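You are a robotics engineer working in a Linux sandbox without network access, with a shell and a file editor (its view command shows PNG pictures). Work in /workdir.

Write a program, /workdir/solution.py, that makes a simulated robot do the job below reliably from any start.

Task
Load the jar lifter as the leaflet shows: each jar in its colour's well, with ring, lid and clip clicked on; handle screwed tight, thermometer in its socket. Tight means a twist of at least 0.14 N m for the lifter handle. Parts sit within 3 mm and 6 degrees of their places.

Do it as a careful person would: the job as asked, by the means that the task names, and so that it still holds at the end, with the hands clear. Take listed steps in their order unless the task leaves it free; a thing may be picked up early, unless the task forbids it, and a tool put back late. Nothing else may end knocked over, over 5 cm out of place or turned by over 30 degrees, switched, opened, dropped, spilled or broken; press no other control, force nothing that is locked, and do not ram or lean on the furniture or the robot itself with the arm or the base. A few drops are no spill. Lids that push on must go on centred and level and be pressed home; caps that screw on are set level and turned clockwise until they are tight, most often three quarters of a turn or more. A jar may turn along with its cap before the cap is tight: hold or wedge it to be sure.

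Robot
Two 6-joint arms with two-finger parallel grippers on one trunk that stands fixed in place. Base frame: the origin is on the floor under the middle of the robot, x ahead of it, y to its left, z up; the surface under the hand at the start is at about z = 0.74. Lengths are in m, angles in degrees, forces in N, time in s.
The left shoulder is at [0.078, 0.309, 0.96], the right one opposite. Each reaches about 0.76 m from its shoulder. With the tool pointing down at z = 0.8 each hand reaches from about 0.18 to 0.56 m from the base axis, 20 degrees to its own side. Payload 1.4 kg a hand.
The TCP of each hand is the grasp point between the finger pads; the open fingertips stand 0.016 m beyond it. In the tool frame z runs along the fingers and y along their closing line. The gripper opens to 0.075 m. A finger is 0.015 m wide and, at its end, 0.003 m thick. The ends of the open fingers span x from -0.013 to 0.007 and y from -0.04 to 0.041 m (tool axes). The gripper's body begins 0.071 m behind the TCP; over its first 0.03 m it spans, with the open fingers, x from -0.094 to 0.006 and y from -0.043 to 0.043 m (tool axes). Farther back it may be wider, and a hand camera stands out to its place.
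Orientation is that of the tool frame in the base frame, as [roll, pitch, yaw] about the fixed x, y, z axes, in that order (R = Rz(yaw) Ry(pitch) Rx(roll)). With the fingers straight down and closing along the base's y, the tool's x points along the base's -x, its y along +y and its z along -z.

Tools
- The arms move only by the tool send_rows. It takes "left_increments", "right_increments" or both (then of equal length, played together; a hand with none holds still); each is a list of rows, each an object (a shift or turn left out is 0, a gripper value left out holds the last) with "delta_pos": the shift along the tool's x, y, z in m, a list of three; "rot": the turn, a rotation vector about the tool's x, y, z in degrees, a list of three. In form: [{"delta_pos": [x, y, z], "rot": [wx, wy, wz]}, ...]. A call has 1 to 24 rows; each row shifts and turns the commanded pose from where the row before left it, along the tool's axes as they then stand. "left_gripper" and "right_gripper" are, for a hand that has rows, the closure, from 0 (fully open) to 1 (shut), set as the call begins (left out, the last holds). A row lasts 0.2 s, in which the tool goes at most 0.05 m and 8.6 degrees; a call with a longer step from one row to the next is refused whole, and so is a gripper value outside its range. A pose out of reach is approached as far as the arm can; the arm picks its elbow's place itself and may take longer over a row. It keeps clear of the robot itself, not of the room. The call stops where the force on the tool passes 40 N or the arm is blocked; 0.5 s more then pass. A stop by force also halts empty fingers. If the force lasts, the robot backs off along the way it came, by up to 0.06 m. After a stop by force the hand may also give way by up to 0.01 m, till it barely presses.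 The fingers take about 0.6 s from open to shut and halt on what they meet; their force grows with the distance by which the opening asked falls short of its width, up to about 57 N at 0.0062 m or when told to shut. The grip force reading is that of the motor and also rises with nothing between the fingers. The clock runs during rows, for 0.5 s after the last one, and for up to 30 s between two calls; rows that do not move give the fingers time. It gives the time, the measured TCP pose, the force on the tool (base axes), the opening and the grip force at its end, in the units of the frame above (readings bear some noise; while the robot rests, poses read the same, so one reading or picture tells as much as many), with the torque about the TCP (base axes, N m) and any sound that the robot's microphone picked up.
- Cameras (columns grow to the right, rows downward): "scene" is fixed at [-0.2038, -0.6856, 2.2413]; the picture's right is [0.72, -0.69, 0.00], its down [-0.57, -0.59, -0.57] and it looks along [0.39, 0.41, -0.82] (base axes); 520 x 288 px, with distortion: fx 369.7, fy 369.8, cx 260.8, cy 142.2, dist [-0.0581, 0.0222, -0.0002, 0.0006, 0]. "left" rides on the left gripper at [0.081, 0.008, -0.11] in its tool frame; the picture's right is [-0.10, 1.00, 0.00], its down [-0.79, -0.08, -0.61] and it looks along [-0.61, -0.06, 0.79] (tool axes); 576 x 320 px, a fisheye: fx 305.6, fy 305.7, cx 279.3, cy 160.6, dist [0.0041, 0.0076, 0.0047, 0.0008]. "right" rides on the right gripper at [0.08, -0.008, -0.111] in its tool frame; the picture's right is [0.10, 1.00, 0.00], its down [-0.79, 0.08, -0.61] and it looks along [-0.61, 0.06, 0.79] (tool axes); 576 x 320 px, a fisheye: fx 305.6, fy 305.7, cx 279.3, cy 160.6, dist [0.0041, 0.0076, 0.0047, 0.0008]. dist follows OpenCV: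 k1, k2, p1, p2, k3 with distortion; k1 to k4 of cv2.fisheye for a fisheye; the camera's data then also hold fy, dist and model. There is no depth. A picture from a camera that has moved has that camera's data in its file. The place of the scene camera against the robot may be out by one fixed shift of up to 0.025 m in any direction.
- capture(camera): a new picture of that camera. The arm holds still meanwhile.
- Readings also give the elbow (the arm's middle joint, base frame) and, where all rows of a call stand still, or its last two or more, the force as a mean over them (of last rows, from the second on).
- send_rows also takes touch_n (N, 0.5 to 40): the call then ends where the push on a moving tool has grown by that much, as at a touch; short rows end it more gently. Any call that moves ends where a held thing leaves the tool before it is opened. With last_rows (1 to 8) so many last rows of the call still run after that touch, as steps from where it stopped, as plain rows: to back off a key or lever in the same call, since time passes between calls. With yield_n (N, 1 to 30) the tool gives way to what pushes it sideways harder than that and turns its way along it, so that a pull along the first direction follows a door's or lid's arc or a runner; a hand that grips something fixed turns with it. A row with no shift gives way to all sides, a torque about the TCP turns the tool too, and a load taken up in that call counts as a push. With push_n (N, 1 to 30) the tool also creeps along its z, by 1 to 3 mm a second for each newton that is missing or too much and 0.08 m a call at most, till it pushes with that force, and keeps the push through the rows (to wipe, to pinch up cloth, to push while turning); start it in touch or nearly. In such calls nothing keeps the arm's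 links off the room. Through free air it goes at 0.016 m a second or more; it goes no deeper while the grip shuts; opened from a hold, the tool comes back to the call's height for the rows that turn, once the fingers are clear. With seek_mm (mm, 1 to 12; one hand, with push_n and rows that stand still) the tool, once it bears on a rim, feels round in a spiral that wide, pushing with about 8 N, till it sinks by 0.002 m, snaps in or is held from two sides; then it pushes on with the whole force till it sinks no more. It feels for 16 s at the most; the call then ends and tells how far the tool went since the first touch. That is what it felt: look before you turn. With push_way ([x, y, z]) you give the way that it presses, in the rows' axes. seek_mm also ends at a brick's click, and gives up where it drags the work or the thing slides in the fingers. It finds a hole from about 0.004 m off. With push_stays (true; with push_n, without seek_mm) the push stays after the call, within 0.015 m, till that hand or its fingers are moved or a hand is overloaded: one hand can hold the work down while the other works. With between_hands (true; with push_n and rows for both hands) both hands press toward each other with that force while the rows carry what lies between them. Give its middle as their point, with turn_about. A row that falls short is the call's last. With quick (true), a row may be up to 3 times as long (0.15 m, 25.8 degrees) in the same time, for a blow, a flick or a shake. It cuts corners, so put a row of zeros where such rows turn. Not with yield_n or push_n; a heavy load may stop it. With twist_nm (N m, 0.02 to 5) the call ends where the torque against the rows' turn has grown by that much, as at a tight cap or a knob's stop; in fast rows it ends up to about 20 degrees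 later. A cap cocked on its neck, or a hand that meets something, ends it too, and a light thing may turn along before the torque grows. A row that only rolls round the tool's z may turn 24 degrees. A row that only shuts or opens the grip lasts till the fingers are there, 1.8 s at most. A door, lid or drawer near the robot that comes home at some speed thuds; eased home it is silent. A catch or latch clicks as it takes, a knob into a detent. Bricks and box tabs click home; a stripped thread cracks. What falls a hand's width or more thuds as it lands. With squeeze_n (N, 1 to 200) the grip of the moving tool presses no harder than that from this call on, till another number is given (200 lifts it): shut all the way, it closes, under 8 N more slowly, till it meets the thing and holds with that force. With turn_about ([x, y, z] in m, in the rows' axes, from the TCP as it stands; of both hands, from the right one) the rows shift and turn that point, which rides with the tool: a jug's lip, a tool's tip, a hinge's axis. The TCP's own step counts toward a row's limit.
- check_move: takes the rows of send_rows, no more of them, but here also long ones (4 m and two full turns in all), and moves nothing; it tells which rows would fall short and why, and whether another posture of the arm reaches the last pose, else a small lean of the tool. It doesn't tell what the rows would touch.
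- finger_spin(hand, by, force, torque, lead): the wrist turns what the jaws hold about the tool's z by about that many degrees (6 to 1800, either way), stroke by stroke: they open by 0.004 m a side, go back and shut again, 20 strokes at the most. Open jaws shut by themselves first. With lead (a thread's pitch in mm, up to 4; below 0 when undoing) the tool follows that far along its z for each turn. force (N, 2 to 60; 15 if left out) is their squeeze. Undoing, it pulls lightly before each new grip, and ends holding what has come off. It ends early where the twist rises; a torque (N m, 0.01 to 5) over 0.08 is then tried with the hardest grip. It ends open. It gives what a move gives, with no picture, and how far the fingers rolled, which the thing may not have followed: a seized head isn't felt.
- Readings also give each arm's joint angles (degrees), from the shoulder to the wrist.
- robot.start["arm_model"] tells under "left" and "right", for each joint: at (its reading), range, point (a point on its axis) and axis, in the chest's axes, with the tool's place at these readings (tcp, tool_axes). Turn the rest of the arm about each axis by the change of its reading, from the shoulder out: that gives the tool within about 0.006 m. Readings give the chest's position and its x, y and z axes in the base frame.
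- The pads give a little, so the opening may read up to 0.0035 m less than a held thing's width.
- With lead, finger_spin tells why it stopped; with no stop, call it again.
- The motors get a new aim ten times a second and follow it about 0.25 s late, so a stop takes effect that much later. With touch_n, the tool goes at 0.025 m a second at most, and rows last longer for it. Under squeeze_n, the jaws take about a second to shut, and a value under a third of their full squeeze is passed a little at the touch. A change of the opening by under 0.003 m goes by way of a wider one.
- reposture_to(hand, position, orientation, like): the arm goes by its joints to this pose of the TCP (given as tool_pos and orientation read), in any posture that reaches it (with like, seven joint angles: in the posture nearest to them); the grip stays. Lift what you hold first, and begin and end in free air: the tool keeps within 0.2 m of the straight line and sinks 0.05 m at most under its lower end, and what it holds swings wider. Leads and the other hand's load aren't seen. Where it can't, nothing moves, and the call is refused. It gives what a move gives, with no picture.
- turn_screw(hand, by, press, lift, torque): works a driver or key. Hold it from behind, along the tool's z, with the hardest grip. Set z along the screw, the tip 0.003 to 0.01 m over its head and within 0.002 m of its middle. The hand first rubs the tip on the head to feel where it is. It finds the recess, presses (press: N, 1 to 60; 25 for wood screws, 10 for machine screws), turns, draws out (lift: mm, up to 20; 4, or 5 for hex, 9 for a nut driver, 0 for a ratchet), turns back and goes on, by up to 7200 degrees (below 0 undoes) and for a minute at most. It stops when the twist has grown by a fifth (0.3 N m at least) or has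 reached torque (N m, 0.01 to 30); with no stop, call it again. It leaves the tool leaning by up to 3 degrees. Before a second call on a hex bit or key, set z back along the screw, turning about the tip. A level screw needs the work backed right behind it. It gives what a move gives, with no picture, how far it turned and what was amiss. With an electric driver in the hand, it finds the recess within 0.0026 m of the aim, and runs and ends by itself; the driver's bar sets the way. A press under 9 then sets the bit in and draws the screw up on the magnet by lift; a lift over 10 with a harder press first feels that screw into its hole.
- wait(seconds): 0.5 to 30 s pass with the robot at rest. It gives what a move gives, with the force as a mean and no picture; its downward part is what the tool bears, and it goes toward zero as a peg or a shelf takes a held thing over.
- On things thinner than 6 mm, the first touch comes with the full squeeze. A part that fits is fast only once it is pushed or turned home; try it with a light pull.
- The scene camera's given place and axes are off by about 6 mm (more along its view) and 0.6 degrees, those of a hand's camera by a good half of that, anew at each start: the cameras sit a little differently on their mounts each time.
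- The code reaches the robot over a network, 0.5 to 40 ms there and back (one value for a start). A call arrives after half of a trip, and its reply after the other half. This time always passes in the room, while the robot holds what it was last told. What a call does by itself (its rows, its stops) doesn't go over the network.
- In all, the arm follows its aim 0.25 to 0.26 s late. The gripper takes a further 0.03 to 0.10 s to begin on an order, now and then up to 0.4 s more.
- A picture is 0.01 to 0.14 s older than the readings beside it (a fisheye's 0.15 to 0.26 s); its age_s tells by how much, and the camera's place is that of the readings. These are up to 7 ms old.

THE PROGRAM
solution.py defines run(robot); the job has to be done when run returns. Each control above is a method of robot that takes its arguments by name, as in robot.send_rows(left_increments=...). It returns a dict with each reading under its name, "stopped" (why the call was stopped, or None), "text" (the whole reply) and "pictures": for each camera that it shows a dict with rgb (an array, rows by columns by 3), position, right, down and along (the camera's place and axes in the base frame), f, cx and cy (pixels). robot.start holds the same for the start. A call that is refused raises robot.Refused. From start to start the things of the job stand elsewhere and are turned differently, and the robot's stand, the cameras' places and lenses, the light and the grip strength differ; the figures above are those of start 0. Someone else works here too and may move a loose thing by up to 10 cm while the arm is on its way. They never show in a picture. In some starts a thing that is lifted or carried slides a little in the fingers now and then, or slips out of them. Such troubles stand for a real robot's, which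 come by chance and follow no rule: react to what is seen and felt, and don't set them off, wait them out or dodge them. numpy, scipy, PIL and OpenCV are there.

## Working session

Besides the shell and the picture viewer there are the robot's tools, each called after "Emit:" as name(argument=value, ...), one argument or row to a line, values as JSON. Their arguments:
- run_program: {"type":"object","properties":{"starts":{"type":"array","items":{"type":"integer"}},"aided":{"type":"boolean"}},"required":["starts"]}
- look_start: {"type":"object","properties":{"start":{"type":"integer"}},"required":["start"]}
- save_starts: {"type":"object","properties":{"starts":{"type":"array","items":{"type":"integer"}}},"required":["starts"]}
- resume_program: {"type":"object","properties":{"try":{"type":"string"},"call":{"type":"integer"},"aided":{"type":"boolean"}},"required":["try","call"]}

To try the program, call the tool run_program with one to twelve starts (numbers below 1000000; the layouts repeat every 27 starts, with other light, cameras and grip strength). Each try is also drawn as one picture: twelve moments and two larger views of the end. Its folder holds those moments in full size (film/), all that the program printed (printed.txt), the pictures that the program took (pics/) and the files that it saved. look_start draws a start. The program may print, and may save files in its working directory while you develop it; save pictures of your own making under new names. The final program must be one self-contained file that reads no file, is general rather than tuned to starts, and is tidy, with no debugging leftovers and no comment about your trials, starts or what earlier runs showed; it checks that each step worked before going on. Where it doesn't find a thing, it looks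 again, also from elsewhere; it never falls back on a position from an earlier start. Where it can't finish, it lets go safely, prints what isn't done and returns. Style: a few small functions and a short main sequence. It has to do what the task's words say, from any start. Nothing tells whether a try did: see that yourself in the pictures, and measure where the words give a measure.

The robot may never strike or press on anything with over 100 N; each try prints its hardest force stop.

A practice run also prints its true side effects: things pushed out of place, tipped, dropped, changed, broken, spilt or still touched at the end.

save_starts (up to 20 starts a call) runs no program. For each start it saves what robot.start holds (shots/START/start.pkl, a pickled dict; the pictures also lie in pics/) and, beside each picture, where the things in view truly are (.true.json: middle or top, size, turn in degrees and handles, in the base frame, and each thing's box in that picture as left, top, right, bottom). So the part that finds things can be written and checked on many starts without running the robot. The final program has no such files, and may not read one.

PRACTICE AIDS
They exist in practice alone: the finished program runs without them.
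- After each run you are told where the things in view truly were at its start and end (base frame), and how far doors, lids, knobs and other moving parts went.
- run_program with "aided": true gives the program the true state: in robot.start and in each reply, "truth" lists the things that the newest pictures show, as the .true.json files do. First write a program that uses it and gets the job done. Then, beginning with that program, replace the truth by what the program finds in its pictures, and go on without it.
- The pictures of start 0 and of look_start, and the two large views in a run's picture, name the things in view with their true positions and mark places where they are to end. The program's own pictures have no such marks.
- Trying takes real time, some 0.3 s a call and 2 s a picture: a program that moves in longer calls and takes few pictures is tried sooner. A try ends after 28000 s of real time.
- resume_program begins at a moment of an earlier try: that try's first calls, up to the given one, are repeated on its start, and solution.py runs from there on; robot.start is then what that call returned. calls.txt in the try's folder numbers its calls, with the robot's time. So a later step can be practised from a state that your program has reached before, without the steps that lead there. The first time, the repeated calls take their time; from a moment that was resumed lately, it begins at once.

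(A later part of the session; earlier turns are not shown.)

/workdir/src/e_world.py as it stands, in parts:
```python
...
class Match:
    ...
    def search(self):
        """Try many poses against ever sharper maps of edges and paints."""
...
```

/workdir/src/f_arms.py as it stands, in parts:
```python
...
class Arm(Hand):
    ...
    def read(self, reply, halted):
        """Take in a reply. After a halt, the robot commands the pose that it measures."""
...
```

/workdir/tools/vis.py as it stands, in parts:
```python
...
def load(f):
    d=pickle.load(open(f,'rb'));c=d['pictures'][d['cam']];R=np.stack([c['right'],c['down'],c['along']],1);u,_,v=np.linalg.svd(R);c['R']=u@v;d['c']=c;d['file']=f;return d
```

Emit:
run_program(
  starts=[86,88,92,94,95,96,97,98,99,100,101,104],
  aided=true,
)

```text
start 86: the program ran to its end; ended at 3039 s after 1508 calls; force stops 0; side effects: none; picture: runs/030_start86/film.png
truly, at the start (base frame, m): jar lifter middle [0.392, 0.064, 0.761], turned -96.0 degrees; bottled plum jar middle [0.633, 0.412, 0.781], turned -59.0 degrees; rubber ring middle [0.489, -0.125, 0.762], turned -88.0 degrees; bottling lid middle [0.603, -0.115, 0.747], turned 164.0 degrees; bottled apricot jar middle [0.611, -0.008, 0.781], turned -71.0 degrees; rubber ring middle [0.493, -0.211, 0.762], turned -88.0 degrees; bottling lid middle [0.57, 0.146, 0.747], turned -59.0 degrees; bottled gooseberry jar middle [0.489, 0.373, 0.781], turned 90.0 degrees; rubber ring middle [0.497, -0.297, 0.762], turned -88.0 degrees; bottling lid middle [0.529, -0.398, 0.747], turned 121.0 degrees; bottling thermometer middle [0.381, -0.168, 0.752], turned -27.0 degrees; spring clip middle [0.446, 0.242, 0.759], turned 22.0 degrees;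 spring clip middle [0.686, 0.149, 0.759], turned 140.0 degrees; spring clip middle [0.539, 0.251, 0.759], turned -114.0 degrees; lifter handle middle [0.777, -0.047, 0.752], turned -122.0 degrees; ring board middle [0.493, -0.211, 0.752], turned -88.0 degrees
truly, at the end (base frame, m): jar lifter middle [0.327, 0.015, 0.761], turned -93.0 degrees; bottled plum jar middle [0.298, 0.069, 0.793], turned -145.0 degrees; bottling lid middle [0.293, -0.037, 0.835], turned -157.0 degrees; bottled apricot jar middle [0.293, -0.037, 0.793], turned 144.0 degrees; rubber ring middle [0.298, 0.069, 0.826], turned 149.0 degrees; bottling lid middle [0.299, 0.068, 0.835], turned -104.0 degrees; bottled gooseberry jar middle [0.388, 0.01, 0.793], turned 31.0 degrees; rubber ring middle [0.388, 0.01, 0.826], turned -78.0 degrees; bottling lid middle [0.389, 0.009, 0.835], turned 123.0 degrees; bottling thermometer middle [0.249, 0.019, 0.815], turned -173.0 degrees; spring clip middle [0.388, 0.01, 0.839], turned -94.0 degrees; spring clip middle [0.293, -0.037, 0.839], turned 87.0 degrees; spring clip middle [0.298, 0.069, 0.839], turned 87.0 degrees; lifter handle middle [0.327, 0.015, 0.839], turned 71.0 degrees
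The lifter is loaded.

start 88: the program ran to its end; ended at 3211 s after 1821 calls; force stops 0; side effects: none; picture: runs/030_start88/film.png
truly, at the start (base frame, m): jar lifter middle [0.346, 0.025, 0.761], turned -102.0 degrees; bottled plum jar middle [0.628, 0.139, 0.781], turned 142.0 degrees; rubber ring middle [0.383, -0.217, 0.762], turned -94.0 degrees; bottling lid middle [0.523, -0.403, 0.747], turned -167.0 degrees; bottled apricot jar middle [0.337, 0.199, 0.781], turned -91.0 degrees; rubber ring middle [0.377, -0.303, 0.762], turned -94.0 degrees; bottling lid middle [0.525, 0.054, 0.747], turned 135.0 degrees; bottled gooseberry jar middle [0.322, 0.284, 0.781], turned -75.0 degrees; rubber ring middle [0.37, -0.389, 0.762], turned -94.0 degrees; bottling lid middle [0.399, -0.514, 0.747], turned 86.0 degrees; bottling thermometer middle [0.666, -0.169, 0.752], turned -105.0 degrees; spring clip middle [0.369, 0.381, 0.759], turned 176.0 degrees; spring clip middle [0.516, 0.212, 0.759], turned 129.0 degrees; spring clip middle [0.444, 0.335, 0.759], turned -66.0 degrees; lifter handle middle [0.596, -0.428, 0.752], turned -2.0 degrees; ring board middle [0.377, -0.303, 0.752], turned -94.0 degrees
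truly, at the end (base frame, m): jar lifter middle [0.338, 0.029, 0.761], turned -107.0 degrees; bottled plum jar middle [0.323, 0.09, 0.793], turned 97.0 degrees; bottling lid middle [0.324, 0.091, 0.835], turned -63.0 degrees; bottled apricot jar middle [0.293, -0.012, 0.793], turned 143.0 degrees; rubber ring middle [0.323, 0.09, 0.826], turned -25.0 degrees; bottling lid middle [0.294, -0.011, 0.835], turned 40.0 degrees; bottled gooseberry jar middle [0.398, 0.01, 0.793], turned -115.0 degrees; rubber ring middle [0.399, 0.01, 0.826], turned -154.0 degrees; bottling lid middle [0.398, 0.01, 0.835], turned 127.0 degrees; bottling thermometer middle [0.666, -0.169, 0.752], turned -105.0 degrees; spring clip middle [0.499, 0.232, 0.759], turned -95.0 degrees; spring clip middle [0.323, 0.09, 0.839], turned -106.0 degrees; spring clip middle [0.398, 0.01, 0.839], turned -108.0 degrees; lifter handle middle [0.338, 0.029, 0.839], turned 172.0 degrees; ring board middle [0.376, -0.303, 0.752], turned -95.0 degrees
Setback: the clip slipped out
Setback: the clip is not where it was
Setback: the clip slipped out
Setback: the clip is not where it was
Setback: the clip is not where it was
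Setback: the clip is not where it was
Setback: the clip is not where it was
Setback: the clip is not where it was
Not done: clip on the apricot jar, thermometer on the lifter

start 92: the program ran to its end; ended at 2546 s after 1256 calls; force stops 0; side effects: none; picture: runs/030_start92/film.png
truly, at the start (base frame, m): jar lifter middle [0.463, -0.008, 0.761], turned -90.0 degrees; bottled plum jar middle [0.52, 0.386, 0.781], turned 37.0 degrees; rubber ring middle [0.321, -0.178, 0.762], turned -80.0 degrees; bottling lid middle [0.574, -0.376, 0.747], turned 110.0 degrees; bottled apricot jar middle [0.503, 0.229, 0.781], turned -156.0 degrees; rubber ring middle [0.337, -0.263, 0.762], turned -80.0 degrees; bottling lid middle [0.663, -0.32, 0.747], turned -8.0 degrees; bottled gooseberry jar middle [0.613, 0.186, 0.781], turned -1.0 degrees; rubber ring middle [0.352, -0.347, 0.762], turned -80.0 degrees; bottling lid middle [0.486, -0.436, 0.747], turned 75.0 degrees; bottling thermometer middle [0.51, -0.226, 0.752], turned -136.0 degrees; spring clip middle [0.668, 0.113, 0.759], turned -41.0 degrees; spring clip middle [0.392, 0.151, 0.759], turned -29.0 degrees; spring clip middle [0.65, 0.298, 0.759], turned 7.0 degrees; lifter handle middle [0.656, -0.003, 0.752], turned 156.0 degrees; ring board middle [0.337, -0.263, 0.752], turned -80.0 degrees
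truly, at the end (base frame, m): jar lifter middle [0.329, -0.005, 0.761], turned -93.0 degrees; bottled plum jar middle [0.302, 0.051, 0.793], turned -12.0 degrees; rubber ring middle [0.303, 0.051, 0.826], turned 47.0 degrees; bottling lid middle [0.297, -0.057, 0.835], turned 147.0 degrees; bottled apricot jar middle [0.296, -0.057, 0.793], turned -45.0 degrees; rubber ring middle [0.296, -0.057, 0.826], turned -168.0 degrees; bottling lid middle [0.303, 0.051, 0.835], turned -162.0 degrees; bottled gooseberry jar middle [0.392, -0.008, 0.793], turned 123.0 degrees; rubber ring middle [0.393, -0.008, 0.826], turned -28.0 degrees; bottling lid middle [0.393, -0.008, 0.835], turned 120.0 degrees; bottling thermometer middle [0.251, 0.0, 0.815], turned -125.0 degrees; spring clip middle [0.302, 0.051, 0.839], turned -95.0 degrees; spring clip middle [0.392, -0.008, 0.839], turned -93.0 degrees; spring clip middle [0.296, -0.057, 0.839], turned -94.0 degrees; lifter handle middle [0.329, -0.005, 0.839], turned 129.0 degrees; ring board middle [0.336, -0.263, 0.752], turned -80.0 degrees
Setback: the lid slipped out
Setback: the lid is not where it was
Setback: the thermometer slipped out
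The lifter is loaded.

start 94: the program ran to its end; ended at 2626 s after 1344 calls; force stops 1, the hardest at 40 N; side effects: none; picture: runs/030_start94/film.png
truly, at the start (base frame, m): jar lifter middle [0.456, -0.039, 0.761], turned -92.0 degrees; bottled plum jar middle [0.61, 0.195, 0.781], turned 177.0 degrees; rubber ring middle [0.344, -0.225, 0.762], turned -92.0 degrees; bottling lid middle [0.747, -0.317, 0.747], turned -73.0 degrees; bottled apricot jar middle [0.662, 0.097, 0.781], turned -154.0 degrees; rubber ring middle [0.34, -0.311, 0.762], turned -92.0 degrees; bottling lid middle [0.608, -0.028, 0.747], turned -16.0 degrees; bottled gooseberry jar middle [0.294, 0.194, 0.781], turned 169.0 degrees; rubber ring middle [0.337, -0.397, 0.762], turned -92.0 degrees; bottling lid middle [0.576, -0.387, 0.747], turned 162.0 degrees; bottling thermometer middle [0.55, -0.26, 0.752], turned -61.0 degrees; spring clip middle [0.439, 0.156, 0.759], turned -143.0 degrees; spring clip middle [0.521, 0.205, 0.759], turned -109.0 degrees; spring clip middle [0.464, 0.362, 0.759], turned 166.0 degrees; lifter handle middle [0.562, -0.18, 0.752], turned -42.0 degrees; ring board middle [0.34, -0.311, 0.752], turned -92.0 degrees
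truly, at the end (base frame, m): jar lifter middle [0.344, -0.009, 0.761], turned -99.0 degrees; bottled plum jar middle [0.321, 0.048, 0.793], turned 111.0 degrees; rubber ring middle [0.305, -0.057, 0.826], turned -86.0 degrees; bottling lid middle [0.305, -0.057, 0.835], turned -29.0 degrees; bottled apricot jar middle [0.305, -0.057, 0.793], turned 47.0 degrees; rubber ring middle [0.322, 0.048, 0.826], turned 71.0 degrees; bottling lid middle [0.322, 0.048, 0.835], turned -50.0 degrees; bottled gooseberry jar middle [0.405, -0.018, 0.793], turned -89.0 degrees; rubber ring middle [0.405, -0.019, 0.826], turned -100.0 degrees; bottling lid middle [0.405, -0.019, 0.835], turned -170.0 degrees; bottling thermometer middle [0.266, 0.004, 0.815], turned -110.0 degrees; spring clip middle [0.305, -0.057, 0.839], turned 81.0 degrees; spring clip middle [0.405, -0.018, 0.839], turned -100.0 degrees; spring clip middle [0.321, 0.048, 0.839], turned 81.0 degrees; lifter handle middle [0.344, -0.009, 0.839], turned 125.0 degrees; ring board middle [0.34, -0.311, 0.752], turned -92.0 degrees
Setback: the thermometer is not where it was
Setback: the handle slipped out
Setback: the handle is not where it was
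Setback: the thermometer is not where it was
Setback: the right arm stopped in row 17 (right hand): the force on the tool passed its limit at 40 N (the readings are from after the stop); the commanded pose is now the measured one
The lifter is loaded.

start 95: the program ran to its end; ended at 1858 s after 877 calls; force stops 0; side effects: none; picture: runs/030_start95/film.png
truly, at the start (base frame, m): jar lifter middle [0.446, 0.011, 0.761], turned -92.0 degrees; bottled plum jar middle [0.595, 0.316, 0.781], turned -178.0 degrees; rubber ring middle [0.435, -0.169, 0.762], turned -90.0 degrees; bottling lid middle [0.719, -0.304, 0.747], turned -32.0 degrees; bottled apricot jar middle [0.303, 0.251, 0.781], turned -95.0 degrees; rubber ring middle [0.435, -0.255, 0.762], turned -90.0 degrees; bottling lid middle [0.275, -0.081, 0.747], turned 61.0 degrees; bottled gooseberry jar middle [0.623, 0.211, 0.781], turned -29.0 degrees; rubber ring middle [0.435, -0.341, 0.762], turned -90.0 degrees; bottling lid middle [0.57, -0.362, 0.747], turned -63.0 degrees; bottling thermometer middle [0.537, -0.169, 0.752], turned 0.0 degrees; spring clip middle [0.676, -0.083, 0.759], turned 33.0 degrees; spring clip middle [0.43, 0.189, 0.759], turned 0.0 degrees; spring clip middle [0.494, 0.436, 0.759], turned -180.0 degrees; lifter handle middle [0.669, 0.008, 0.758], turned -116.0 degrees; ring board middle [0.435, -0.255, 0.752], turned -90.0 degrees
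truly, at the end (base frame, m): jar lifter middle [0.376, 0.022, 0.761], turned -89.0 degrees; bottled plum jar middle [0.344, 0.076, 0.793], turned 121.0 degrees; rubber ring middle [0.346, -0.032, 0.826], turned 104.0 degrees; bottling lid middle [0.719, -0.304, 0.747], turned -32.0 degrees; bottled apricot jar middle [0.346, -0.032, 0.793], turned 147.0 degrees; rubber ring middle [0.344, 0.075, 0.826], turned 133.0 degrees; bottling lid middle [0.345, 0.076, 0.835], turned -129.0 degrees; bottled gooseberry jar middle [0.439, 0.023, 0.793], turned 114.0 degrees; rubber ring middle [0.439, 0.023, 0.826], turned -75.0 degrees; bottling lid middle [0.439, 0.022, 0.835], turned -38.0 degrees; bottling thermometer middle [0.537, -0.169, 0.752], turned 0.0 degrees; spring clip middle [0.676, -0.083, 0.759], turned 33.0 degrees; spring clip middle [0.43, 0.189, 0.759], turned 0.0 degrees; spring clip middle [0.494, 0.436, 0.759], turned -180.0 degrees; lifter handle middle [0.376, 0.022, 0.839], turned 137.0 degrees; ring board middle [0.435, -0.255, 0.752], turned -90.0 degrees
Setback: the handle doesn't get tight
Setback: the lid is not where it was
Setback: the seat for the thermometer is out of reach
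Setback: the seat for the thermometer is out of reach
Setback: the seat for the thermometer is out of reach
Setback: the seat for the thermometer is out of reach
Setback: the seat for the thermometer is out of reach
Setback: the seat for the thermometer is out of reach
Setback: the seat for the thermometer is out of reach
Setback: the seat for the thermometer is out of reach
Not done: lid on the apricot jar, clip on the gooseberry jar, clip on the plum jar, clip on the apricot jar, thermometer on the lifter

start 96: the program ran to its end; ended at 2794 s after 1400 calls; force stops 2, the hardest at 40 N; side effects: lifter block was pushed out of place; picture: runs/030_start96/film.png
truly, at the start (base frame, m): jar lifter middle [0.46, 0.1, 0.761], turned -90.0 degrees; bottled plum jar middle [0.501, 0.289, 0.781], turned 142.0 degrees; rubber ring middle [0.435, -0.069, 0.762], turned -90.0 degrees; bottling lid middle [0.286, -0.128, 0.747], turned -71.0 degrees; bottled apricot jar middle [0.508, 0.553, 0.781], turned -100.0 degrees; rubber ring middle [0.435, -0.155, 0.762], turned -90.0 degrees; bottling lid middle [0.602, -0.238, 0.747], turned -92.0 degrees; bottled gooseberry jar middle [0.421, 0.421, 0.781], turned 89.0 degrees; rubber ring middle [0.435, -0.241, 0.762], turned -90.0 degrees; bottling lid middle [0.727, -0.124, 0.747], turned 67.0 degrees; bottling thermometer middle [0.651, 0.007, 0.752], turned -138.0 degrees; spring clip middle [0.605, 0.191, 0.759], turned 105.0 degrees; spring clip middle [0.302, 0.262, 0.759], turned 110.0 degrees; spring clip middle [0.556, 0.377, 0.759], turned 80.0 degrees; lifter handle middle [0.551, -0.041, 0.752], turned 119.0 degrees; ring board middle [0.435, -0.155, 0.752], turned -90.0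 degrees
truly, at the end (base frame, m): jar lifter middle [0.293, 0.03, 0.761], turned -85.0 degrees; bottled plum jar middle [0.258, 0.08, 0.793], turned -51.0 degrees; bottling lid middle [0.356, 0.035, 0.835], turned -54.0 degrees; bottled apricot jar middle [0.266, -0.027, 0.793], turned -86.0 degrees; rubber ring middle [0.258, 0.08, 0.826], turned -97.0 degrees; bottling lid middle [0.267, -0.028, 0.835], turned -20.0 degrees; bottled gooseberry jar middle [0.355, 0.035, 0.793], turned -157.0 degrees; rubber ring middle [0.355, 0.036, 0.826], turned -60.0 degrees; bottling lid middle [0.258, 0.081, 0.835], turned 139.0 degrees; bottling thermometer middle [0.216, 0.021, 0.815], turned 108.0 degrees; spring clip middle [0.258, 0.08, 0.839], turned 96.0 degrees; spring clip middle [0.355, 0.035, 0.839], turned 95.0 degrees; spring clip middle [0.266, -0.027, 0.839], turned 95.0 degrees; lifter handle middle [0.293, 0.03, 0.839], turned -151.0 degrees
Setback: the handle slipped out
Setback: the handle is not where it was
Setback: the thermometer is not where it was
Setback: the right arm stopped in row 5 (right hand): the force on the tool passed its limit at 40 N (the readings are from after the stop); the commanded pose is now the measured one
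Setback: the fingers missed the thermometer
Setback: the thermometer is not where it was
Setback: the left arm stopped in row 22 (left hand): the force on the tool passed its limit at 40 N (the readings are from after the stop); the commanded pose is now the measured one
The lifter is loaded.

start 97: the program ran to its end; ended at 3622 s after 1818 calls; force stops 1, the hardest at 40 N; side effects: none; picture: runs/030_start97/film.png
truly, at the start (base frame, m): jar lifter middle [0.475, 0.126, 0.761], turned -112.0 degrees; bottled plum jar middle [0.699, 0.303, 0.781], turned 13.0 degrees; rubber ring middle [0.492, -0.093, 0.762], turned -81.0 degrees; bottling lid middle [0.362, -0.241, 0.747], turned 30.0 degrees; bottled apricot jar middle [0.555, 0.309, 0.781], turned -177.0 degrees; rubber ring middle [0.505, -0.177, 0.762], turned -81.0 degrees; bottling lid middle [0.275, 0.047, 0.747], turned 156.0 degrees; bottled gooseberry jar middle [0.331, 0.33, 0.781], turned 38.0 degrees; rubber ring middle [0.519, -0.262, 0.762], turned -81.0 degrees; bottling lid middle [0.603, -0.285, 0.747], turned -174.0 degrees; bottling thermometer middle [0.528, -0.324, 0.765], turned -4.0 degrees; spring clip middle [0.476, 0.295, 0.759], turned 27.0 degrees; spring clip middle [0.43, 0.377, 0.759], turned -139.0 degrees; spring clip middle [0.553, 0.424, 0.759], turned -78.0 degrees; lifter handle middle [0.667, -0.217, 0.752], turned 111.0 degrees; ring board middle [0.505, -0.177, 0.752], turned -81.0 degrees
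truly, at the end (base frame, m): jar lifter middle [0.348, 0.032, 0.761], turned -85.0 degrees; bottled plum jar middle [0.314, 0.082, 0.793], turned -73.0 degrees; rubber ring middle [0.314, 0.082, 0.826], turned 145.0 degrees; bottling lid middle [0.362, -0.241, 0.747], turned 30.0 degrees; bottled apricot jar middle [0.323, -0.024, 0.793], turned 133.0 degrees; rubber ring middle [0.411, 0.036, 0.826], turned -72.0 degrees; bottling lid middle [0.378, -0.383, 0.747], turned 30.0 degrees; bottled gooseberry jar middle [0.41, 0.036, 0.793], turned 36.0 degrees; rubber ring middle [0.534, -0.267, 0.776], turned -174.0 degrees; bottling lid middle [0.603, -0.285, 0.747], turned -174.0 degrees; bottling thermometer middle [0.274, -0.359, 0.752], turned 37.0 degrees; spring clip middle [0.476, 0.295, 0.759], turned 27.0 degrees; spring clip middle [0.43, 0.377, 0.759], turned -139.0 degrees; spring clip middle [0.553, 0.424, 0.759], turned -78.0 degrees; lifter handle middle [0.348, 0.032, 0.839], turned 174.0 degrees
Setback: the fingers missed the ring
Setback: the ring is not where it was
Setback: the ring is not where it was
Setback: the ring is not where it was
Setback: the right arm stopped in row 12 (right hand): the arm was blocked; the commanded pose is now the measured one
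Setback: the right arm stopped in row 14 (right hand): the force on the tool passed its limit at 40 N (the readings are from after the stop); the commanded pose is now the measured one
Setback: the ring is not where it was
Setback: the ring is not where it was
Setback: the right arm finds no free way
Setback: the right arm finds no free way
Not done: ring on the apricot jar, lid on the gooseberry jar, lid on the plum jar, lid on the apricot jar, clip on the gooseberry jar, clip on the plum jar, clip on the apricot jar, thermometer on the lifter

start 98: the program ran to its end; ended at 2536 s after 1231 calls; force stops 0; side effects: none; picture: runs/030_start98/film.png
truly, at the start (base frame, m): jar lifter middle [0.46, -0.1, 0.761], turned -90.0 degrees; bottled plum jar middle [0.263, -0.036, 0.781], turned -88.0 degrees; rubber ring middle [0.419, -0.317, 0.762], turned -90.0 degrees; bottling lid middle [0.516, -0.253, 0.747], turned -97.0 degrees; bottled apricot jar middle [0.452, 0.306, 0.781], turned 42.0 degrees; rubber ring middle [0.419, -0.403, 0.762], turned -90.0 degrees; bottling lid middle [0.515, -0.392, 0.747], turned 73.0 degrees; bottled gooseberry jar middle [0.369, 0.173, 0.781], turned -118.0 degrees; rubber ring middle [0.42, -0.489, 0.762], turned -90.0 degrees; bottling lid middle [0.804, -0.314, 0.747], turned 81.0 degrees; bottling thermometer middle [0.664, -0.218, 0.752], turned -114.0 degrees; spring clip middle [0.525, 0.197, 0.759], turned 19.0 degrees; spring clip middle [0.622, 0.027, 0.759], turned -91.0 degrees; spring clip middle [0.53, 0.071, 0.759], turned -25.0 degrees; lifter handle middle [0.628, -0.157, 0.752], turned 109.0 degrees; ring board middle [0.419, -0.403, 0.752], turned -90.0 degrees
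truly, at the end (base frame, m): jar lifter middle [0.334, -0.003, 0.761], turned -95.0 degrees; rubber ring middle [0.299, -0.053, 0.826], turned -29.0 degrees; bottling lid middle [0.298, -0.052, 0.835], turned -48.0 degrees; bottled apricot jar middle [0.299, -0.053, 0.793], turned -25.0 degrees; bottling lid middle [0.397, -0.008, 0.835], turned 68.0 degrees; bottled gooseberry jar middle [0.397, -0.008, 0.793], turned 42.0 degrees; rubber ring middle [0.396, -0.008, 0.826], turned -38.0 degrees; bottling lid middle [0.307, 0.052, 0.835], turned -48.0 degrees; bottling thermometer middle [0.295, -0.377, 0.752], turned 8.0 degrees; spring clip middle [0.397, -0.008, 0.839], turned 85.0 degrees; spring clip middle [0.536, -0.143, 0.749], turned -159.0 degrees; spring clip middle [0.299, -0.053, 0.839], turned -95.0 degrees; lifter handle middle [0.334, -0.003, 0.839], turned 70.0 degrees; ring board middle [0.418, -0.402, 0.752], turned -90.0 degrees
Setback: the clip is not where it was
Setback: the clip is not where it was
Setback: the clip is not where it was
Setback: the clip is not where it was
Setback: the clip is not where it was
Setback: the clip is not where it was
Setback: the clip is not where it was
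Setback: the clip is not where it was
Setback: the clip is not where it was
Not done: clip on the plum jar, thermometer on the lifter

start 99: the program ran to its end; ended at 2605 s after 1285 calls; force stops 0; side effects: none; picture: runs/030_start99/film.png
truly, at the start (base frame, m): jar lifter middle [0.455, 0.116, 0.761], turned -90.0 degrees; bottled plum jar middle [0.616, 0.191, 0.781], turned -26.0 degrees; rubber ring middle [0.425, -0.041, 0.762], turned -94.0 degrees; bottling lid middle [0.529, -0.164, 0.747], turned 117.0 degrees; bottled apricot jar middle [0.314, 0.383, 0.781], turned 30.0 degrees; rubber ring middle [0.42, -0.127, 0.762], turned -94.0 degrees; bottling lid middle [0.521, -0.294, 0.747], turned 77.0 degrees; bottled gooseberry jar middle [0.484, 0.275, 0.781], turned -90.0 degrees; rubber ring middle [0.415, -0.212, 0.762], turned -94.0 degrees; bottling lid middle [0.734, -0.248, 0.747], turned 94.0 degrees; bottling thermometer middle [0.401, -0.375, 0.752], turned 30.0 degrees; spring clip middle [0.442, 0.36, 0.759], turned 153.0 degrees; spring clip middle [0.618, 0.296, 0.759], turned -56.0 degrees; spring clip middle [0.557, 0.389, 0.759], turned 99.0 degrees; lifter handle middle [0.684, -0.002, 0.752], turned 51.0 degrees; ring board middle [0.42, -0.127, 0.752], turned -94.0 degrees
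truly, at the end (base frame, m): jar lifter middle [0.454, 0.116, 0.761], turned -90.0 degrees; bottled plum jar middle [0.446, 0.157, 0.809], turned -59.0 degrees; bottling lid middle [0.425, 0.061, 0.835], turned 160.0 degrees; bottled apricot jar middle [0.425, 0.062, 0.793], turned -118.0 degrees; rubber ring middle [0.446, 0.156, 0.842], turned -103.0 degrees; bottling lid middle [0.517, 0.116, 0.835], turned -53.0 degrees; bottled gooseberry jar middle [0.517, 0.116, 0.793], turned -114.0 degrees; rubber ring middle [0.425, 0.062, 0.826], turned -55.0 degrees; bottling lid middle [0.447, 0.157, 0.851], turned 151.0 degrees; bottling thermometer middle [0.377, 0.116, 0.815], turned 155.0 degrees; spring clip middle [0.425, 0.062, 0.839], turned 90.0 degrees; spring clip middle [0.446, 0.157, 0.855], turned -93.0 degrees; spring clip middle [0.517, 0.116, 0.839], turned 90.0 degrees; lifter handle middle [0.454, 0.116, 0.839], turned 135.0 degrees
Setback: the apricot jar is not where it was
Setback: the apricot jar is not where it was
Setback: the apricot jar is not where it was
Setback: the apricot jar is not where it was
Setback: the apricot jar is not where it was
The lifter is loaded.

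start 100: the program ran to its end; ended at 2736 s after 1328 calls; force stops 0; side effects: none; picture: runs/030_start100/film.png
truly, at the start (base frame, m): jar lifter middle [0.397, -0.071, 0.761], turned 120.0 degrees; bottled plum jar middle [0.455, 0.338, 0.781], turned 86.0 degrees; rubber ring middle [0.409, -0.289, 0.762], turned -86.0 degrees; bottling lid middle [0.65, -0.425, 0.747], turned 177.0 degrees; bottled apricot jar middle [0.625, -0.045, 0.781], turned -42.0 degrees; rubber ring middle [0.415, -0.374, 0.762], turned -86.0 degrees; bottling lid middle [0.529, -0.324, 0.747], turned 17.0 degrees; bottled gooseberry jar middle [0.241, 0.129, 0.781], turned -174.0 degrees; rubber ring middle [0.421, -0.46, 0.762], turned -86.0 degrees; bottling lid middle [0.531, -0.5, 0.747], turned 149.0 degrees; bottling thermometer middle [0.272, -0.417, 0.752], turned -46.0 degrees; spring clip middle [0.561, 0.183, 0.759], turned -5.0 degrees; spring clip middle [0.36, 0.102, 0.759], turned 31.0 degrees; spring clip middle [0.352, 0.181, 0.759], turned 37.0 degrees; lifter handle middle [0.699, -0.269, 0.752], turned 11.0 degrees; ring board middle [0.415, -0.374, 0.752], turned -86.0 degrees
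truly, at the end (base frame, m): jar lifter middle [0.347, -0.007, 0.761], turned 154.0 degrees; bottled plum jar middle [0.408, -0.004, 0.793], turned 64.0 degrees; rubber ring middle [0.313, 0.043, 0.826], turned 55.0 degrees; bottling lid middle [0.321, -0.064, 0.835], turned -119.0 degrees; bottled apricot jar middle [0.313, 0.044, 0.793], turned 171.0 degrees; rubber ring middle [0.409, -0.004, 0.826], turned -34.0 degrees; bottling lid middle [0.313, 0.043, 0.835], turned 118.0 degrees; bottled gooseberry jar middle [0.32, -0.064, 0.793], turned 94.0 degrees; bottling lid middle [0.409, -0.004, 0.835], turned 43.0 degrees; bottling thermometer middle [0.381, 0.064, 0.815], turned 178.0 degrees; spring clip middle [0.32, -0.064, 0.839], turned -24.0 degrees; spring clip middle [0.408, -0.004, 0.839], turned -27.0 degrees; spring clip middle [0.313, 0.044, 0.839], turned 154.0 degrees; lifter handle middle [0.347, -0.007, 0.839], turned 35.0 degrees; ring board middle [0.414, -0.374, 0.752], turned -86.0 degrees
Setback: the apricot jar won't go into its seat
Setback: the apricot jar won't go into its seat
Setback: the left arm finds no free way
Setback: the right arm finds no free way
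The lifter is loaded.

start 101: the program ran to its end; ended at 3034 s after 1468 calls; force stops 0; side effects: none; picture: runs/030_start101/film.png
truly, at the start (base frame, m): jar lifter middle [0.431, -0.006, 0.761], turned -89.0 degrees; bottled plum jar middle [0.297, 0.145, 0.781], turned -2.0 degrees; rubber ring middle [0.35, -0.194, 0.762], turned -70.0 degrees; bottling lid middle [0.694, -0.331, 0.747], turned 99.0 degrees; bottled apricot jar middle [0.558, 0.215, 0.781], turned 119.0 degrees; rubber ring middle [0.38, -0.275, 0.762], turned -70.0 degrees; bottling lid middle [0.613, 0.043, 0.747], turned 109.0 degrees; bottled gooseberry jar middle [0.394, 0.466, 0.781], turned 179.0 degrees; rubber ring middle [0.41, -0.355, 0.762], turned -70.0 degrees; bottling lid middle [0.538, -0.203, 0.747], turned 120.0 degrees; bottling thermometer middle [0.689, -0.246, 0.752], turned 124.0 degrees; spring clip middle [0.627, 0.404, 0.759], turned -151.0 degrees; spring clip middle [0.473, 0.406, 0.759], turned -123.0 degrees; spring clip middle [0.347, 0.246, 0.759], turned 139.0 degrees; lifter handle middle [0.672, -0.169, 0.752], turned -180.0 degrees; ring board middle [0.38, -0.275, 0.752], turned -70.0 degrees
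truly, at the end (base frame, m): jar lifter middle [0.326, 0.008, 0.761], turned -98.0 degrees; bottled plum jar middle [0.302, 0.064, 0.793], turned 86.0 degrees; rubber ring middle [0.302, 0.064, 0.826], turned 135.0 degrees; bottling lid middle [0.286, -0.042, 0.835], turned 174.0 degrees; bottled apricot jar middle [0.287, -0.042, 0.793], turned 145.0 degrees; rubber ring middle [0.287, -0.043, 0.826], turned 17.0 degrees; bottling lid middle [0.302, 0.063, 0.835], turned 71.0 degrees; bottled gooseberry jar middle [0.386, 0.0, 0.793], turned -87.0 degrees; rubber ring middle [0.387, 0.0, 0.826], turned 11.0 degrees; bottling lid middle [0.386, 0.001, 0.835], turned 132.0 degrees; bottling thermometer middle [0.248, 0.018, 0.815], turned 26.0 degrees; spring clip middle [0.302, 0.064, 0.839], turned 82.0 degrees; spring clip middle [0.287, -0.042, 0.839], turned 82.0 degrees; spring clip middle [0.386, 0.0, 0.839], turned 82.0 degrees; lifter handle middle [0.326, 0.008, 0.839], turned 162.0 degrees; ring board middle [0.38, -0.275, 0.752], turned -70.0 degrees
The lifter is loaded.

start 104: the program ran to its end; ended at 2412 s after 1240 calls; force stops 0; side effects: none; picture: runs/030_start104/film.png
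truly, at the start (base frame, m): jar lifter middle [0.504, 0.099, 0.761], turned -88.0 degrees; bottled plum jar middle [0.604, 0.277, 0.781], turned -151.0 degrees; rubber ring middle [0.485, -0.069, 0.762], turned -90.0 degrees; bottling lid middle [0.569, -0.058, 0.747], turned -94.0 degrees; bottled apricot jar middle [0.731, 0.459, 0.781], turned -3.0 degrees; rubber ring middle [0.485, -0.155, 0.762], turned -90.0 degrees; bottling lid middle [0.447, -0.329, 0.747], turned 94.0 degrees; bottled gooseberry jar middle [0.632, 0.41, 0.781], turned -121.0 degrees; rubber ring middle [0.485, -0.241, 0.762], turned -90.0 degrees; bottling lid middle [0.699, -0.304, 0.747], turned 88.0 degrees; bottling thermometer middle [0.272, -0.099, 0.752], turned 31.0 degrees; spring clip middle [0.496, 0.3, 0.759], turned -115.0 degrees; spring clip middle [0.32, 0.306, 0.759], turned -99.0 degrees; spring clip middle [0.469, 0.48, 0.759], turned 27.0 degrees; lifter handle middle [0.701, 0.141, 0.752], turned -32.0 degrees; ring board middle [0.485, -0.155, 0.752], turned -90.0 degrees
truly, at the end (base frame, m): jar lifter middle [0.34, 0.027, 0.761], turned -74.0 degrees; bottled plum jar middle [0.295, 0.069, 0.793], turned 141.0 degrees; bottling lid middle [0.324, -0.032, 0.835], turned -48.0 degrees; bottled apricot jar middle [0.324, -0.032, 0.793], turned -142.0 degrees; bottling lid middle [0.4, 0.043, 0.835], turned 128.0 degrees; bottled gooseberry jar middle [0.4, 0.043, 0.793], turned -159.0 degrees; bottling lid middle [0.295, 0.069, 0.835], turned -154.0 degrees; bottling thermometer middle [0.272, -0.099, 0.752], turned 31.0 degrees; spring clip middle [0.324, -0.032, 0.839], turned 107.0 degrees; spring clip middle [0.184, 0.423, 0.749], turned 115.0 degrees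; spring clip middle [0.4, 0.043, 0.839], turned -75.0 degrees; lifter handle middle [0.34, 0.027, 0.839], turned 23.0 degrees
Setback: the handle slipped out
Setback: the handle is not where it was
Setback: the clip slipped out
Setback: the clip is not where it was
Setback: the clip can't be drawn nearer
Setback: the clip can't be drawn nearer
Setback: the clip can't be drawn nearer
Setback: the clip can't be drawn nearer
Setback: the clip can't be drawn nearer
Setback: the clip can't be drawn nearer
Setback: the clip can't be drawn nearer
Setback: the clip can't be drawn nearer
Not done: clip on the plum jar, thermometer on the lifter
```

```bash
cd /workdir; cat tools/lg.sh; for s in 88 98 104; do echo == $s; grep -nE 'SETBACK|> pick clip|FIND|rummage|> survey|> put_down|SHOVE' runs/030_start$s/log.txt | awk -F'[][]' '$2>800' | cut -d: -f2- | cut -c1-140 | head -48; done
```

```text
#!/bin/bash
# lg.sh RUN from to [exclude-regex]
awk -F'[][]' -v a=${2:-0} -v b=${3:-99999} '{if($2~/^[0-9]+$/)n=$2+0; if(n>=a&&n<=b)print}' /workdir/runs/$1/log.txt | grep -Ev "${4:-^\[[0-9]*\] *(see|find)}" | cut -c1-${C:-140}
== 88
[829] > pick clip0 <L w15 lean-10 c0.3> 2
[846] SETBACK pick the clip slipped out
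[851] > pick clip0 <L w15 lean-10 c0.3> 2
[854] FIND clip0 T 0.67 err[-7.6 -4.2 -0.0] at[349 283 9] t90/90.0 y-178
[854] SETBACK pick the clip is not where it was
[860] > pick clip2 <L w15 lean0 c0.4> 2
[910] > pick clip0 <L w20 lean60 c2.3> 0
[929] > put_down L 
[941] > pick clip0 <L w15 lean0 c0.2> 2
[968] SETBACK insert the clip slipped out
[976] > pick clip0 <L w15 lean5 c0.2> 2
[979] FIND clip0 T 0.53 err[-8.3 -12.1 -0.3] at[556 487 19] t180/180.0 y25
[979] SETBACK pick the clip is not where it was
[985] > pick clip0 <L w63 lean-140 c5.9> 0
[989] FIND clip0 T 0.57 err[-10.8 -14.3 9.2] at[556 487 19] t180/175.0 y25
[989] SETBACK pick the clip is not where it was
[996] > pick clip0 <L w15 lean-130 c4.6> 0
[1001] FIND clip0 T 0.59 err[116.3 41.1 -10.0] at[556 487 19] t180/90.0 y25
[1001] SETBACK pick the clip is not where it was
[1008] SHOVE L r654 c608 [-51.5 -19.2] tilt40
[1008] SHOVE R r654 c10708 [-47.0 -28.4] tilt65
[1012] FIND clip0 F 0.38 
[1012] SETBACK rake the clip is not where it was
[1017] SHOVE L r654 c608 [-51.5 -19.4] tilt44
[1017] SHOVE R r654 c10702 [-45.3 -30.8] tilt65
[1021] FIND clip0 T 0.70 err[-7.3 -7.6 -0.3] at[556 487 19] t180/180.0 y25
[1021] SETBACK rake the clip is not where it was
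[1026] SHOVE L r521 c478 [-52.3 -16.4] tilt17
[1026] SHOVE R r521 c7448 [-46.1 -29.9] tilt65
[1052] > survey 
[1079] > rummage clip0 
[1079] FIND clip0 F 0.52 
[1079] FIND clip0 T 0.56 err[-2.7 -1.9 8.7] at[504 471 19] t180/160.7 y21
[1087] FIND clip0 T 0.61 err[-4.5 -4.1 -0.3] at[504 471 19] t180/180.0 y21
[1087] < rummage T
[1087] > pick clip0 <L w63 lean-140 c6.3> 0
[1112] > put_down L 
[1123] > pick clip0 <L w63 lean-140 c5.7> 0
[1143] > put_down L 
[1154] > pick clip0 <L w63 lean-140 c5.7> 0
[1171] > put_down L 
[1182] > pick clip0 <L w63 lean-140 c5.7> 0
[1206] > put_down L 
[1217] > pick clip0 <L w63 lean-140 c5.7> 0
[1229] > put_down L 
[1240] > pick clip0 <L w63 lean-140 c5.7> 0
[1263] > put_down L 
[1274] > pick clip0 <L w63 lean-140 c5.7> 0
== 98
[807] SHOVE R r742 c675 [-90.0 -1.6] tilt68
[845] > put_down R None
[857] > survey 
[902] > put_down R 
[960] > pick clip2 <L w20 lean15 c0.7> 2
[1034] > pick clip1 <L w15 lean20 c0.8> 2
[1089] > pick clip0 <L w20 lean45 c1.3> 0
[1101] > put_down L 
[1112] SETBACK put_down the clip is not where it was
[1119] > pick clip0 <R w15 lean10 c0.3> 2
[1123] SETBACK pick the clip is not where it was
[1132] > pick clip0 <R w15 lean10 c0.3> 2
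[1136] SETBACK pick the clip is not where it was
[1145] > pick clip0 <R w15 lean10 c0.3> 2
[1149] SETBACK pick the clip is not where it was
[1158] > pick clip0 <R w15 lean10 c0.3> 2
[1162] SETBACK pick the clip is not where it was
[1171] > pick clip0 <R w15 lean10 c0.3> 2
[1175] SETBACK pick the clip is not where it was
[1184] > pick clip0 <R w15 lean10 c0.3> 2
[1188] SETBACK pick the clip is not where it was
[1197] > pick clip0 <R w15 lean10 c0.3> 2
[1201] SETBACK pick the clip is not where it was
[1210] > pick clip0 <R w15 lean10 c0.3> 2
[1214] SETBACK pick the clip is not where it was
== 104
[943] > put_down R 
[1016] > pick clip1 <L w15 lean5 c0.5> 2
[1071] > pick clip0 <L w15 lean5 c0.3> 2
[1096] SETBACK insert the clip slipped out
[1103] > pick clip2 <L w15 lean5 c0.3> 2
[1152] > pick clip0 <L w20 lean0 c0.1> 0
[1160] FIND clip0 T 0.65 err[-12.2 -4.0 0.0] at[184 423 9] t90/90.0 y115
[1160] SETBACK pick the clip is not where it was
[1168] SHOVE L r166 c528 [-14.8 2.7] tilt0
[1168] SHOVE R r166 c964 [35.0 -40.4] tilt54
[1168] SETBACK rake the clip can't be drawn nearer
[1176] SHOVE L r166 c529 [-14.8 2.7] tilt0
[1176] SHOVE R r166 c993 [34.5 -39.6] tilt65
[1176] SETBACK rake the clip can't be drawn nearer
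[1184] SHOVE L r166 c530 [-14.9 2.7] tilt0
[1184] SHOVE R r166 c961 [36.0 -41.5] tilt54
[1184] SETBACK rake the clip can't be drawn nearer
[1192] SHOVE L r166 c516 [-14.5 3.8] tilt0
[1192] SHOVE R r166 c995 [30.4 -40.0] tilt65
[1192] SETBACK rake the clip can't be drawn nearer
[1200] SHOVE L r166 c528 [-14.7 2.9] tilt0
[1200] SHOVE R r166 c959 [38.4 -39.4] tilt57
[1200] SETBACK rake the clip can't be drawn nearer
[1208] SHOVE L r166 c529 [-14.8 2.6] tilt0
[1208] SHOVE R r166 c991 [35.5 -40.4] tilt65
[1208] SETBACK rake the clip can't be drawn nearer
[1216] SHOVE L r166 c516 [-14.6 3.8] tilt0
[1216] SHOVE R r166 c995 [30.0 -40.5] tilt65
[1216] SETBACK rake the clip can't be drawn nearer
[1224] SHOVE L r166 c529 [-14.7 2.9] tilt0
[1224] SHOVE R r166 c988 [34.4 -40.9] tilt65
[1224] SETBACK rake the clip can't be drawn nearer
```

```bash
cd /workdir && cat tools/raw.py; cat > tools/slips.py <<'EOF'
# every hold in a batch: part, grasp, opening after clasp, duration, slip?
import pickle,re,sys,glob,numpy as np
for d in sorted(glob.glob('/workdir/runs/%s_*'%sys.argv[1])):
    try: L=pickle.load(open(d+'/log.pkl','rb'))
    except Exception: continue
    T=open(d+'/log.txt').read().split('\n');cur=None
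    for l in T:
        m=re.match(r'\[(\d+)\] (> pick (.*) <(\w) (.*)>|> release|SETBACK .*slipped)',l)
        if not m: continue
        n=int(m[1])
        if m[3]: cur=(n,m[3],m[4],m[5]);continue
        if not cur: continue
        s={'L':'left','R':'right'}[cur[2]];seg=[x for x in L if cur[0]<x[0]<=n];i=[k for k,x in enumerate(seg) if x[1].get(s+'_gripper')==1 and 'squeeze_n' in x[1]]
        if i and re.search(sys.argv[2],cur[1]+(' SLIP' if 'slipped' in l else '')):
            seg=seg[i[0]:];o=np.array([x[2][s+'_opening']*1000 for x in seg])
            print(d[-8:].split('t')[-1],n,cur[1],cur[3],'%.0fs'%(seg[-1][2]['time']-seg[0][2]['time']),'F%.0f'%seg[0][2][s+'_finger_force'],'SLIP %s'%o.round(1) if 'slipped' in l else '%.1f..%.1f'%(o[0],o[-1]))
        cur=None
EOF
python3 tools/slips.py 030 'clip|SLIP'; python3 tools/slips.py 028 'SLIP'
```

```text
import pickle,sys
for n,kw,r in pickle.load(open('/workdir/runs/%s/log.pkl'%sys.argv[1],'rb')):
    if int(sys.argv[2])<=n<=int(sys.argv[3]):
        s='left' if 'left_increments' in kw else 'right';j=r[s+'_joint angles'];g=kw.get(s+'_gripper')
        print(n,s[0],len(kw[s+'_increments']),'' if g is None else 'g%.0f'%(75-75*g),[round(1000*x) for x in r[s+'_tool_pos'][:2]]+[round(1000*r[s+'_tool_pos'][2]-740)],'op%.1f'%(1000*r[s+'_opening']),'ff%.0f'%r[s+'_finger_force'],'F',[round(x) for x in r.get(s+'_mean force',r[s+'_force'])],'T',[round(100*x) for x in r[s+'_torque']],j[:2]+j[3:],r.get('heard',''))
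100 1060 clip0 w15 lean10 c0.4 45s F55 14.9..14.9
100 1176 clip2 w20 lean-10 c0.7 40s F55 21.1..21.1
100 1228 clip1 w15 lean15 c0.7 53s F55 14.9..14.9
101 1203 clip2 w15 lean5 c0.5 36s F59 14.9..14.9
101 1245 clip0 w15 lean5 c0.2 55s F59 14.9..14.9
101 1301 clip1 w15 lean30 c1.0 44s F60 14.7..14.7
104 275 handle w32 lean49 c1.6 7s F52 SLIP [30.8 30.8 30.8  0. ]
104 1065 clip1 w15 lean5 c0.5 37s F51 14.8..14.8
104 1096 clip0 w15 lean5 c0.3 8s F52 SLIP [15.2 14.8 14.8  0. ]
104 1146 clip2 w15 lean5 c0.3 58s F52 14.8..14.8
86 1273 clip2 w15 lean5 c0.5 37s F52 14.8..14.8
86 1321 clip1 w15 lean30 c1.2 43s F52 14.8..14.8
86 1355 clip0 w15 lean45 c1.2 15s F52 14.8..14.8
86 1404 clip0 w15 lean5 c0.2 73s F52 15.0..15.0
88 823 clip1 w20 lean10 c0.5 57s F60 21.1..20.8
88 846 clip0 w15 lean-10 c0.3 3s F60 SLIP [15.  0.]
88 904 clip2 w15 lean0 c0.4 41s F59 15.0..15.0
88 934 clip0 w20 lean60 c2.3 18s F60 20.8..20.8
88 968 clip0 w15 lean0 c0.2 9s F60 SLIP [15. 15. 15.  0.]
88 1116 clip0 w63 lean-140 c6.3 16s F60 63.0..62.7
88 1147 clip0 w63 lean-140 c5.7 13s F60 63.0..63.0
88 1175 clip0 w63 lean-140 c5.7 14s F60 63.0..63.0
88 1210 clip0 w63 lean-140 c5.7 14s F60 63.0..63.0
88 1233 clip0 w63 lean-140 c5.7 14s F60 62.7..62.7
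88 1267 clip0 w63 lean-140 c5.7 14s F61 63.0..63.0
88 1298 clip0 w63 lean-140 c5.7 13s F60 63.0..63.0
88 1319 clip0 w63 lean-140 c5.7 14s F60 63.0..63.0
88 1348 clip0 w63 lean-140 c5.7 12s F59 62.7..62.7
88 1383 clip0 w63 lean-140 c5.7 15s F60 63.0..63.0
88 1405 clip0 w63 lean-140 c5.7 13s F60 62.7..62.7
88 1430 clip0 w63 lean-140 c5.7 14s F60 62.7..62.7
88 1465 clip0 w63 lean-140 c5.7 14s F60 62.7..62.7
88 1490 clip0 w63 lean-140 c5.7 13s F60 63.0..63.0
88 1523 clip0 w63 lean-140 c5.7 13s F60 63.0..63.0
88 1545 clip0 w63 lean-140 c5.7 12s F60 63.0..63.0
88 1577 clip0 w63 lean-140 c5.7 14s F60 63.0..63.0
88 1602 clip0 w63 lean-140 c5.7 14s F60 62.7..62.7
88 1632 clip0 w63 lean-140 c5.7 14s F60 63.0..63.0
88 1654 clip0 w63 lean-140 c5.7 15s F60 62.7..62.7
88 1689 clip0 w63 lean-140 c5.7 14s F60 62.7..62.7
88 1723 clip0 w63 lean-140 c5.7 16s F60 62.7..62.7
88 1747 clip0 w63 lean-140 c5.7 14s F60 62.7..62.7
88 1769 clip0 w63 lean-140 c5.7 15s F60 62.7..62.7
88 1801 clip0 w63 lean-140 c5.7 13s F60 62.7..62.7
92 806 lid1 w53 lean20 c0.6 8s F53 SLIP [51.5 51.5 51.5  0. ]
92 976 clip2 w15 lean15 c0.7 33s F53 15.0..15.0
92 1005 clip1 w15 lean35 c0.7 13s F53 14.8..14.8
92 1059 clip1 w15 lean10 c0.3 58s F53 15.0..15.0
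92 1131 clip0 w15 lean45 c1.7 84s F52 14.8..14.6
92 1185 thermometer w38 lean42 c2.5 7s F52 SLIP [36.4 36.4 36.4  0. ]
94 184 handle w32 lean49 c1.6 2s F59 SLIP [30.8  0. ]
94 994 clip1 w20 lean10 c0.6 34s F59 20.9..20.9
94 1044 clip0 w15 lean30 c1.0 34s F59 14.8..14.8
94 1096 clip2 w15 lean5 c0.3 56s F59 14.9..14.9
96 210 handle w14 lean105 c1.2 3s F55 SLIP [12.8  0. ]
96 1076 clip0 w15 lean0 c0.4 33s F54 15.0..15.0
96 1118 clip1 w15 lean0 c0.4 42s F55 15.0..15.0
96 1174 clip2 w15 lean40 c1.7 50s F55 14.7..14.7
98 1028 clip2 w20 lean15 c0.7 84s F52 21.0..21.0
98 1083 clip1 w15 lean20 c0.8 57s F52 14.9..14.9
98 1105 clip0 w20 lean45 c1.3 14s F52 20.8..20.8
99 1044 clip1 w20 lean20 c0.8 68s F60 20.8..20.8
99 1091 clip0 w15 lean15 c0.6 44s F60 14.8..14.8
99 1187 clip2 w20 lean35 c1.5 133s F60 20.8..20.8
58 386 plum jar w56 lean30 c0.4 7s F55 SLIP [55. 55. 55.  0.]
60 912 clip1 w15 lean35 c0.7 7s F55 SLIP [14.6 14.6 14.6  0. ]
62 87 handle w14 lean-49 c2.0 16s F60 SLIP [12.6 12.6 12.6  0. ]
76 83 handle w14 lean-70 c0.4 14s F52 SLIP [13.  12.9 12.9  0. ]
```

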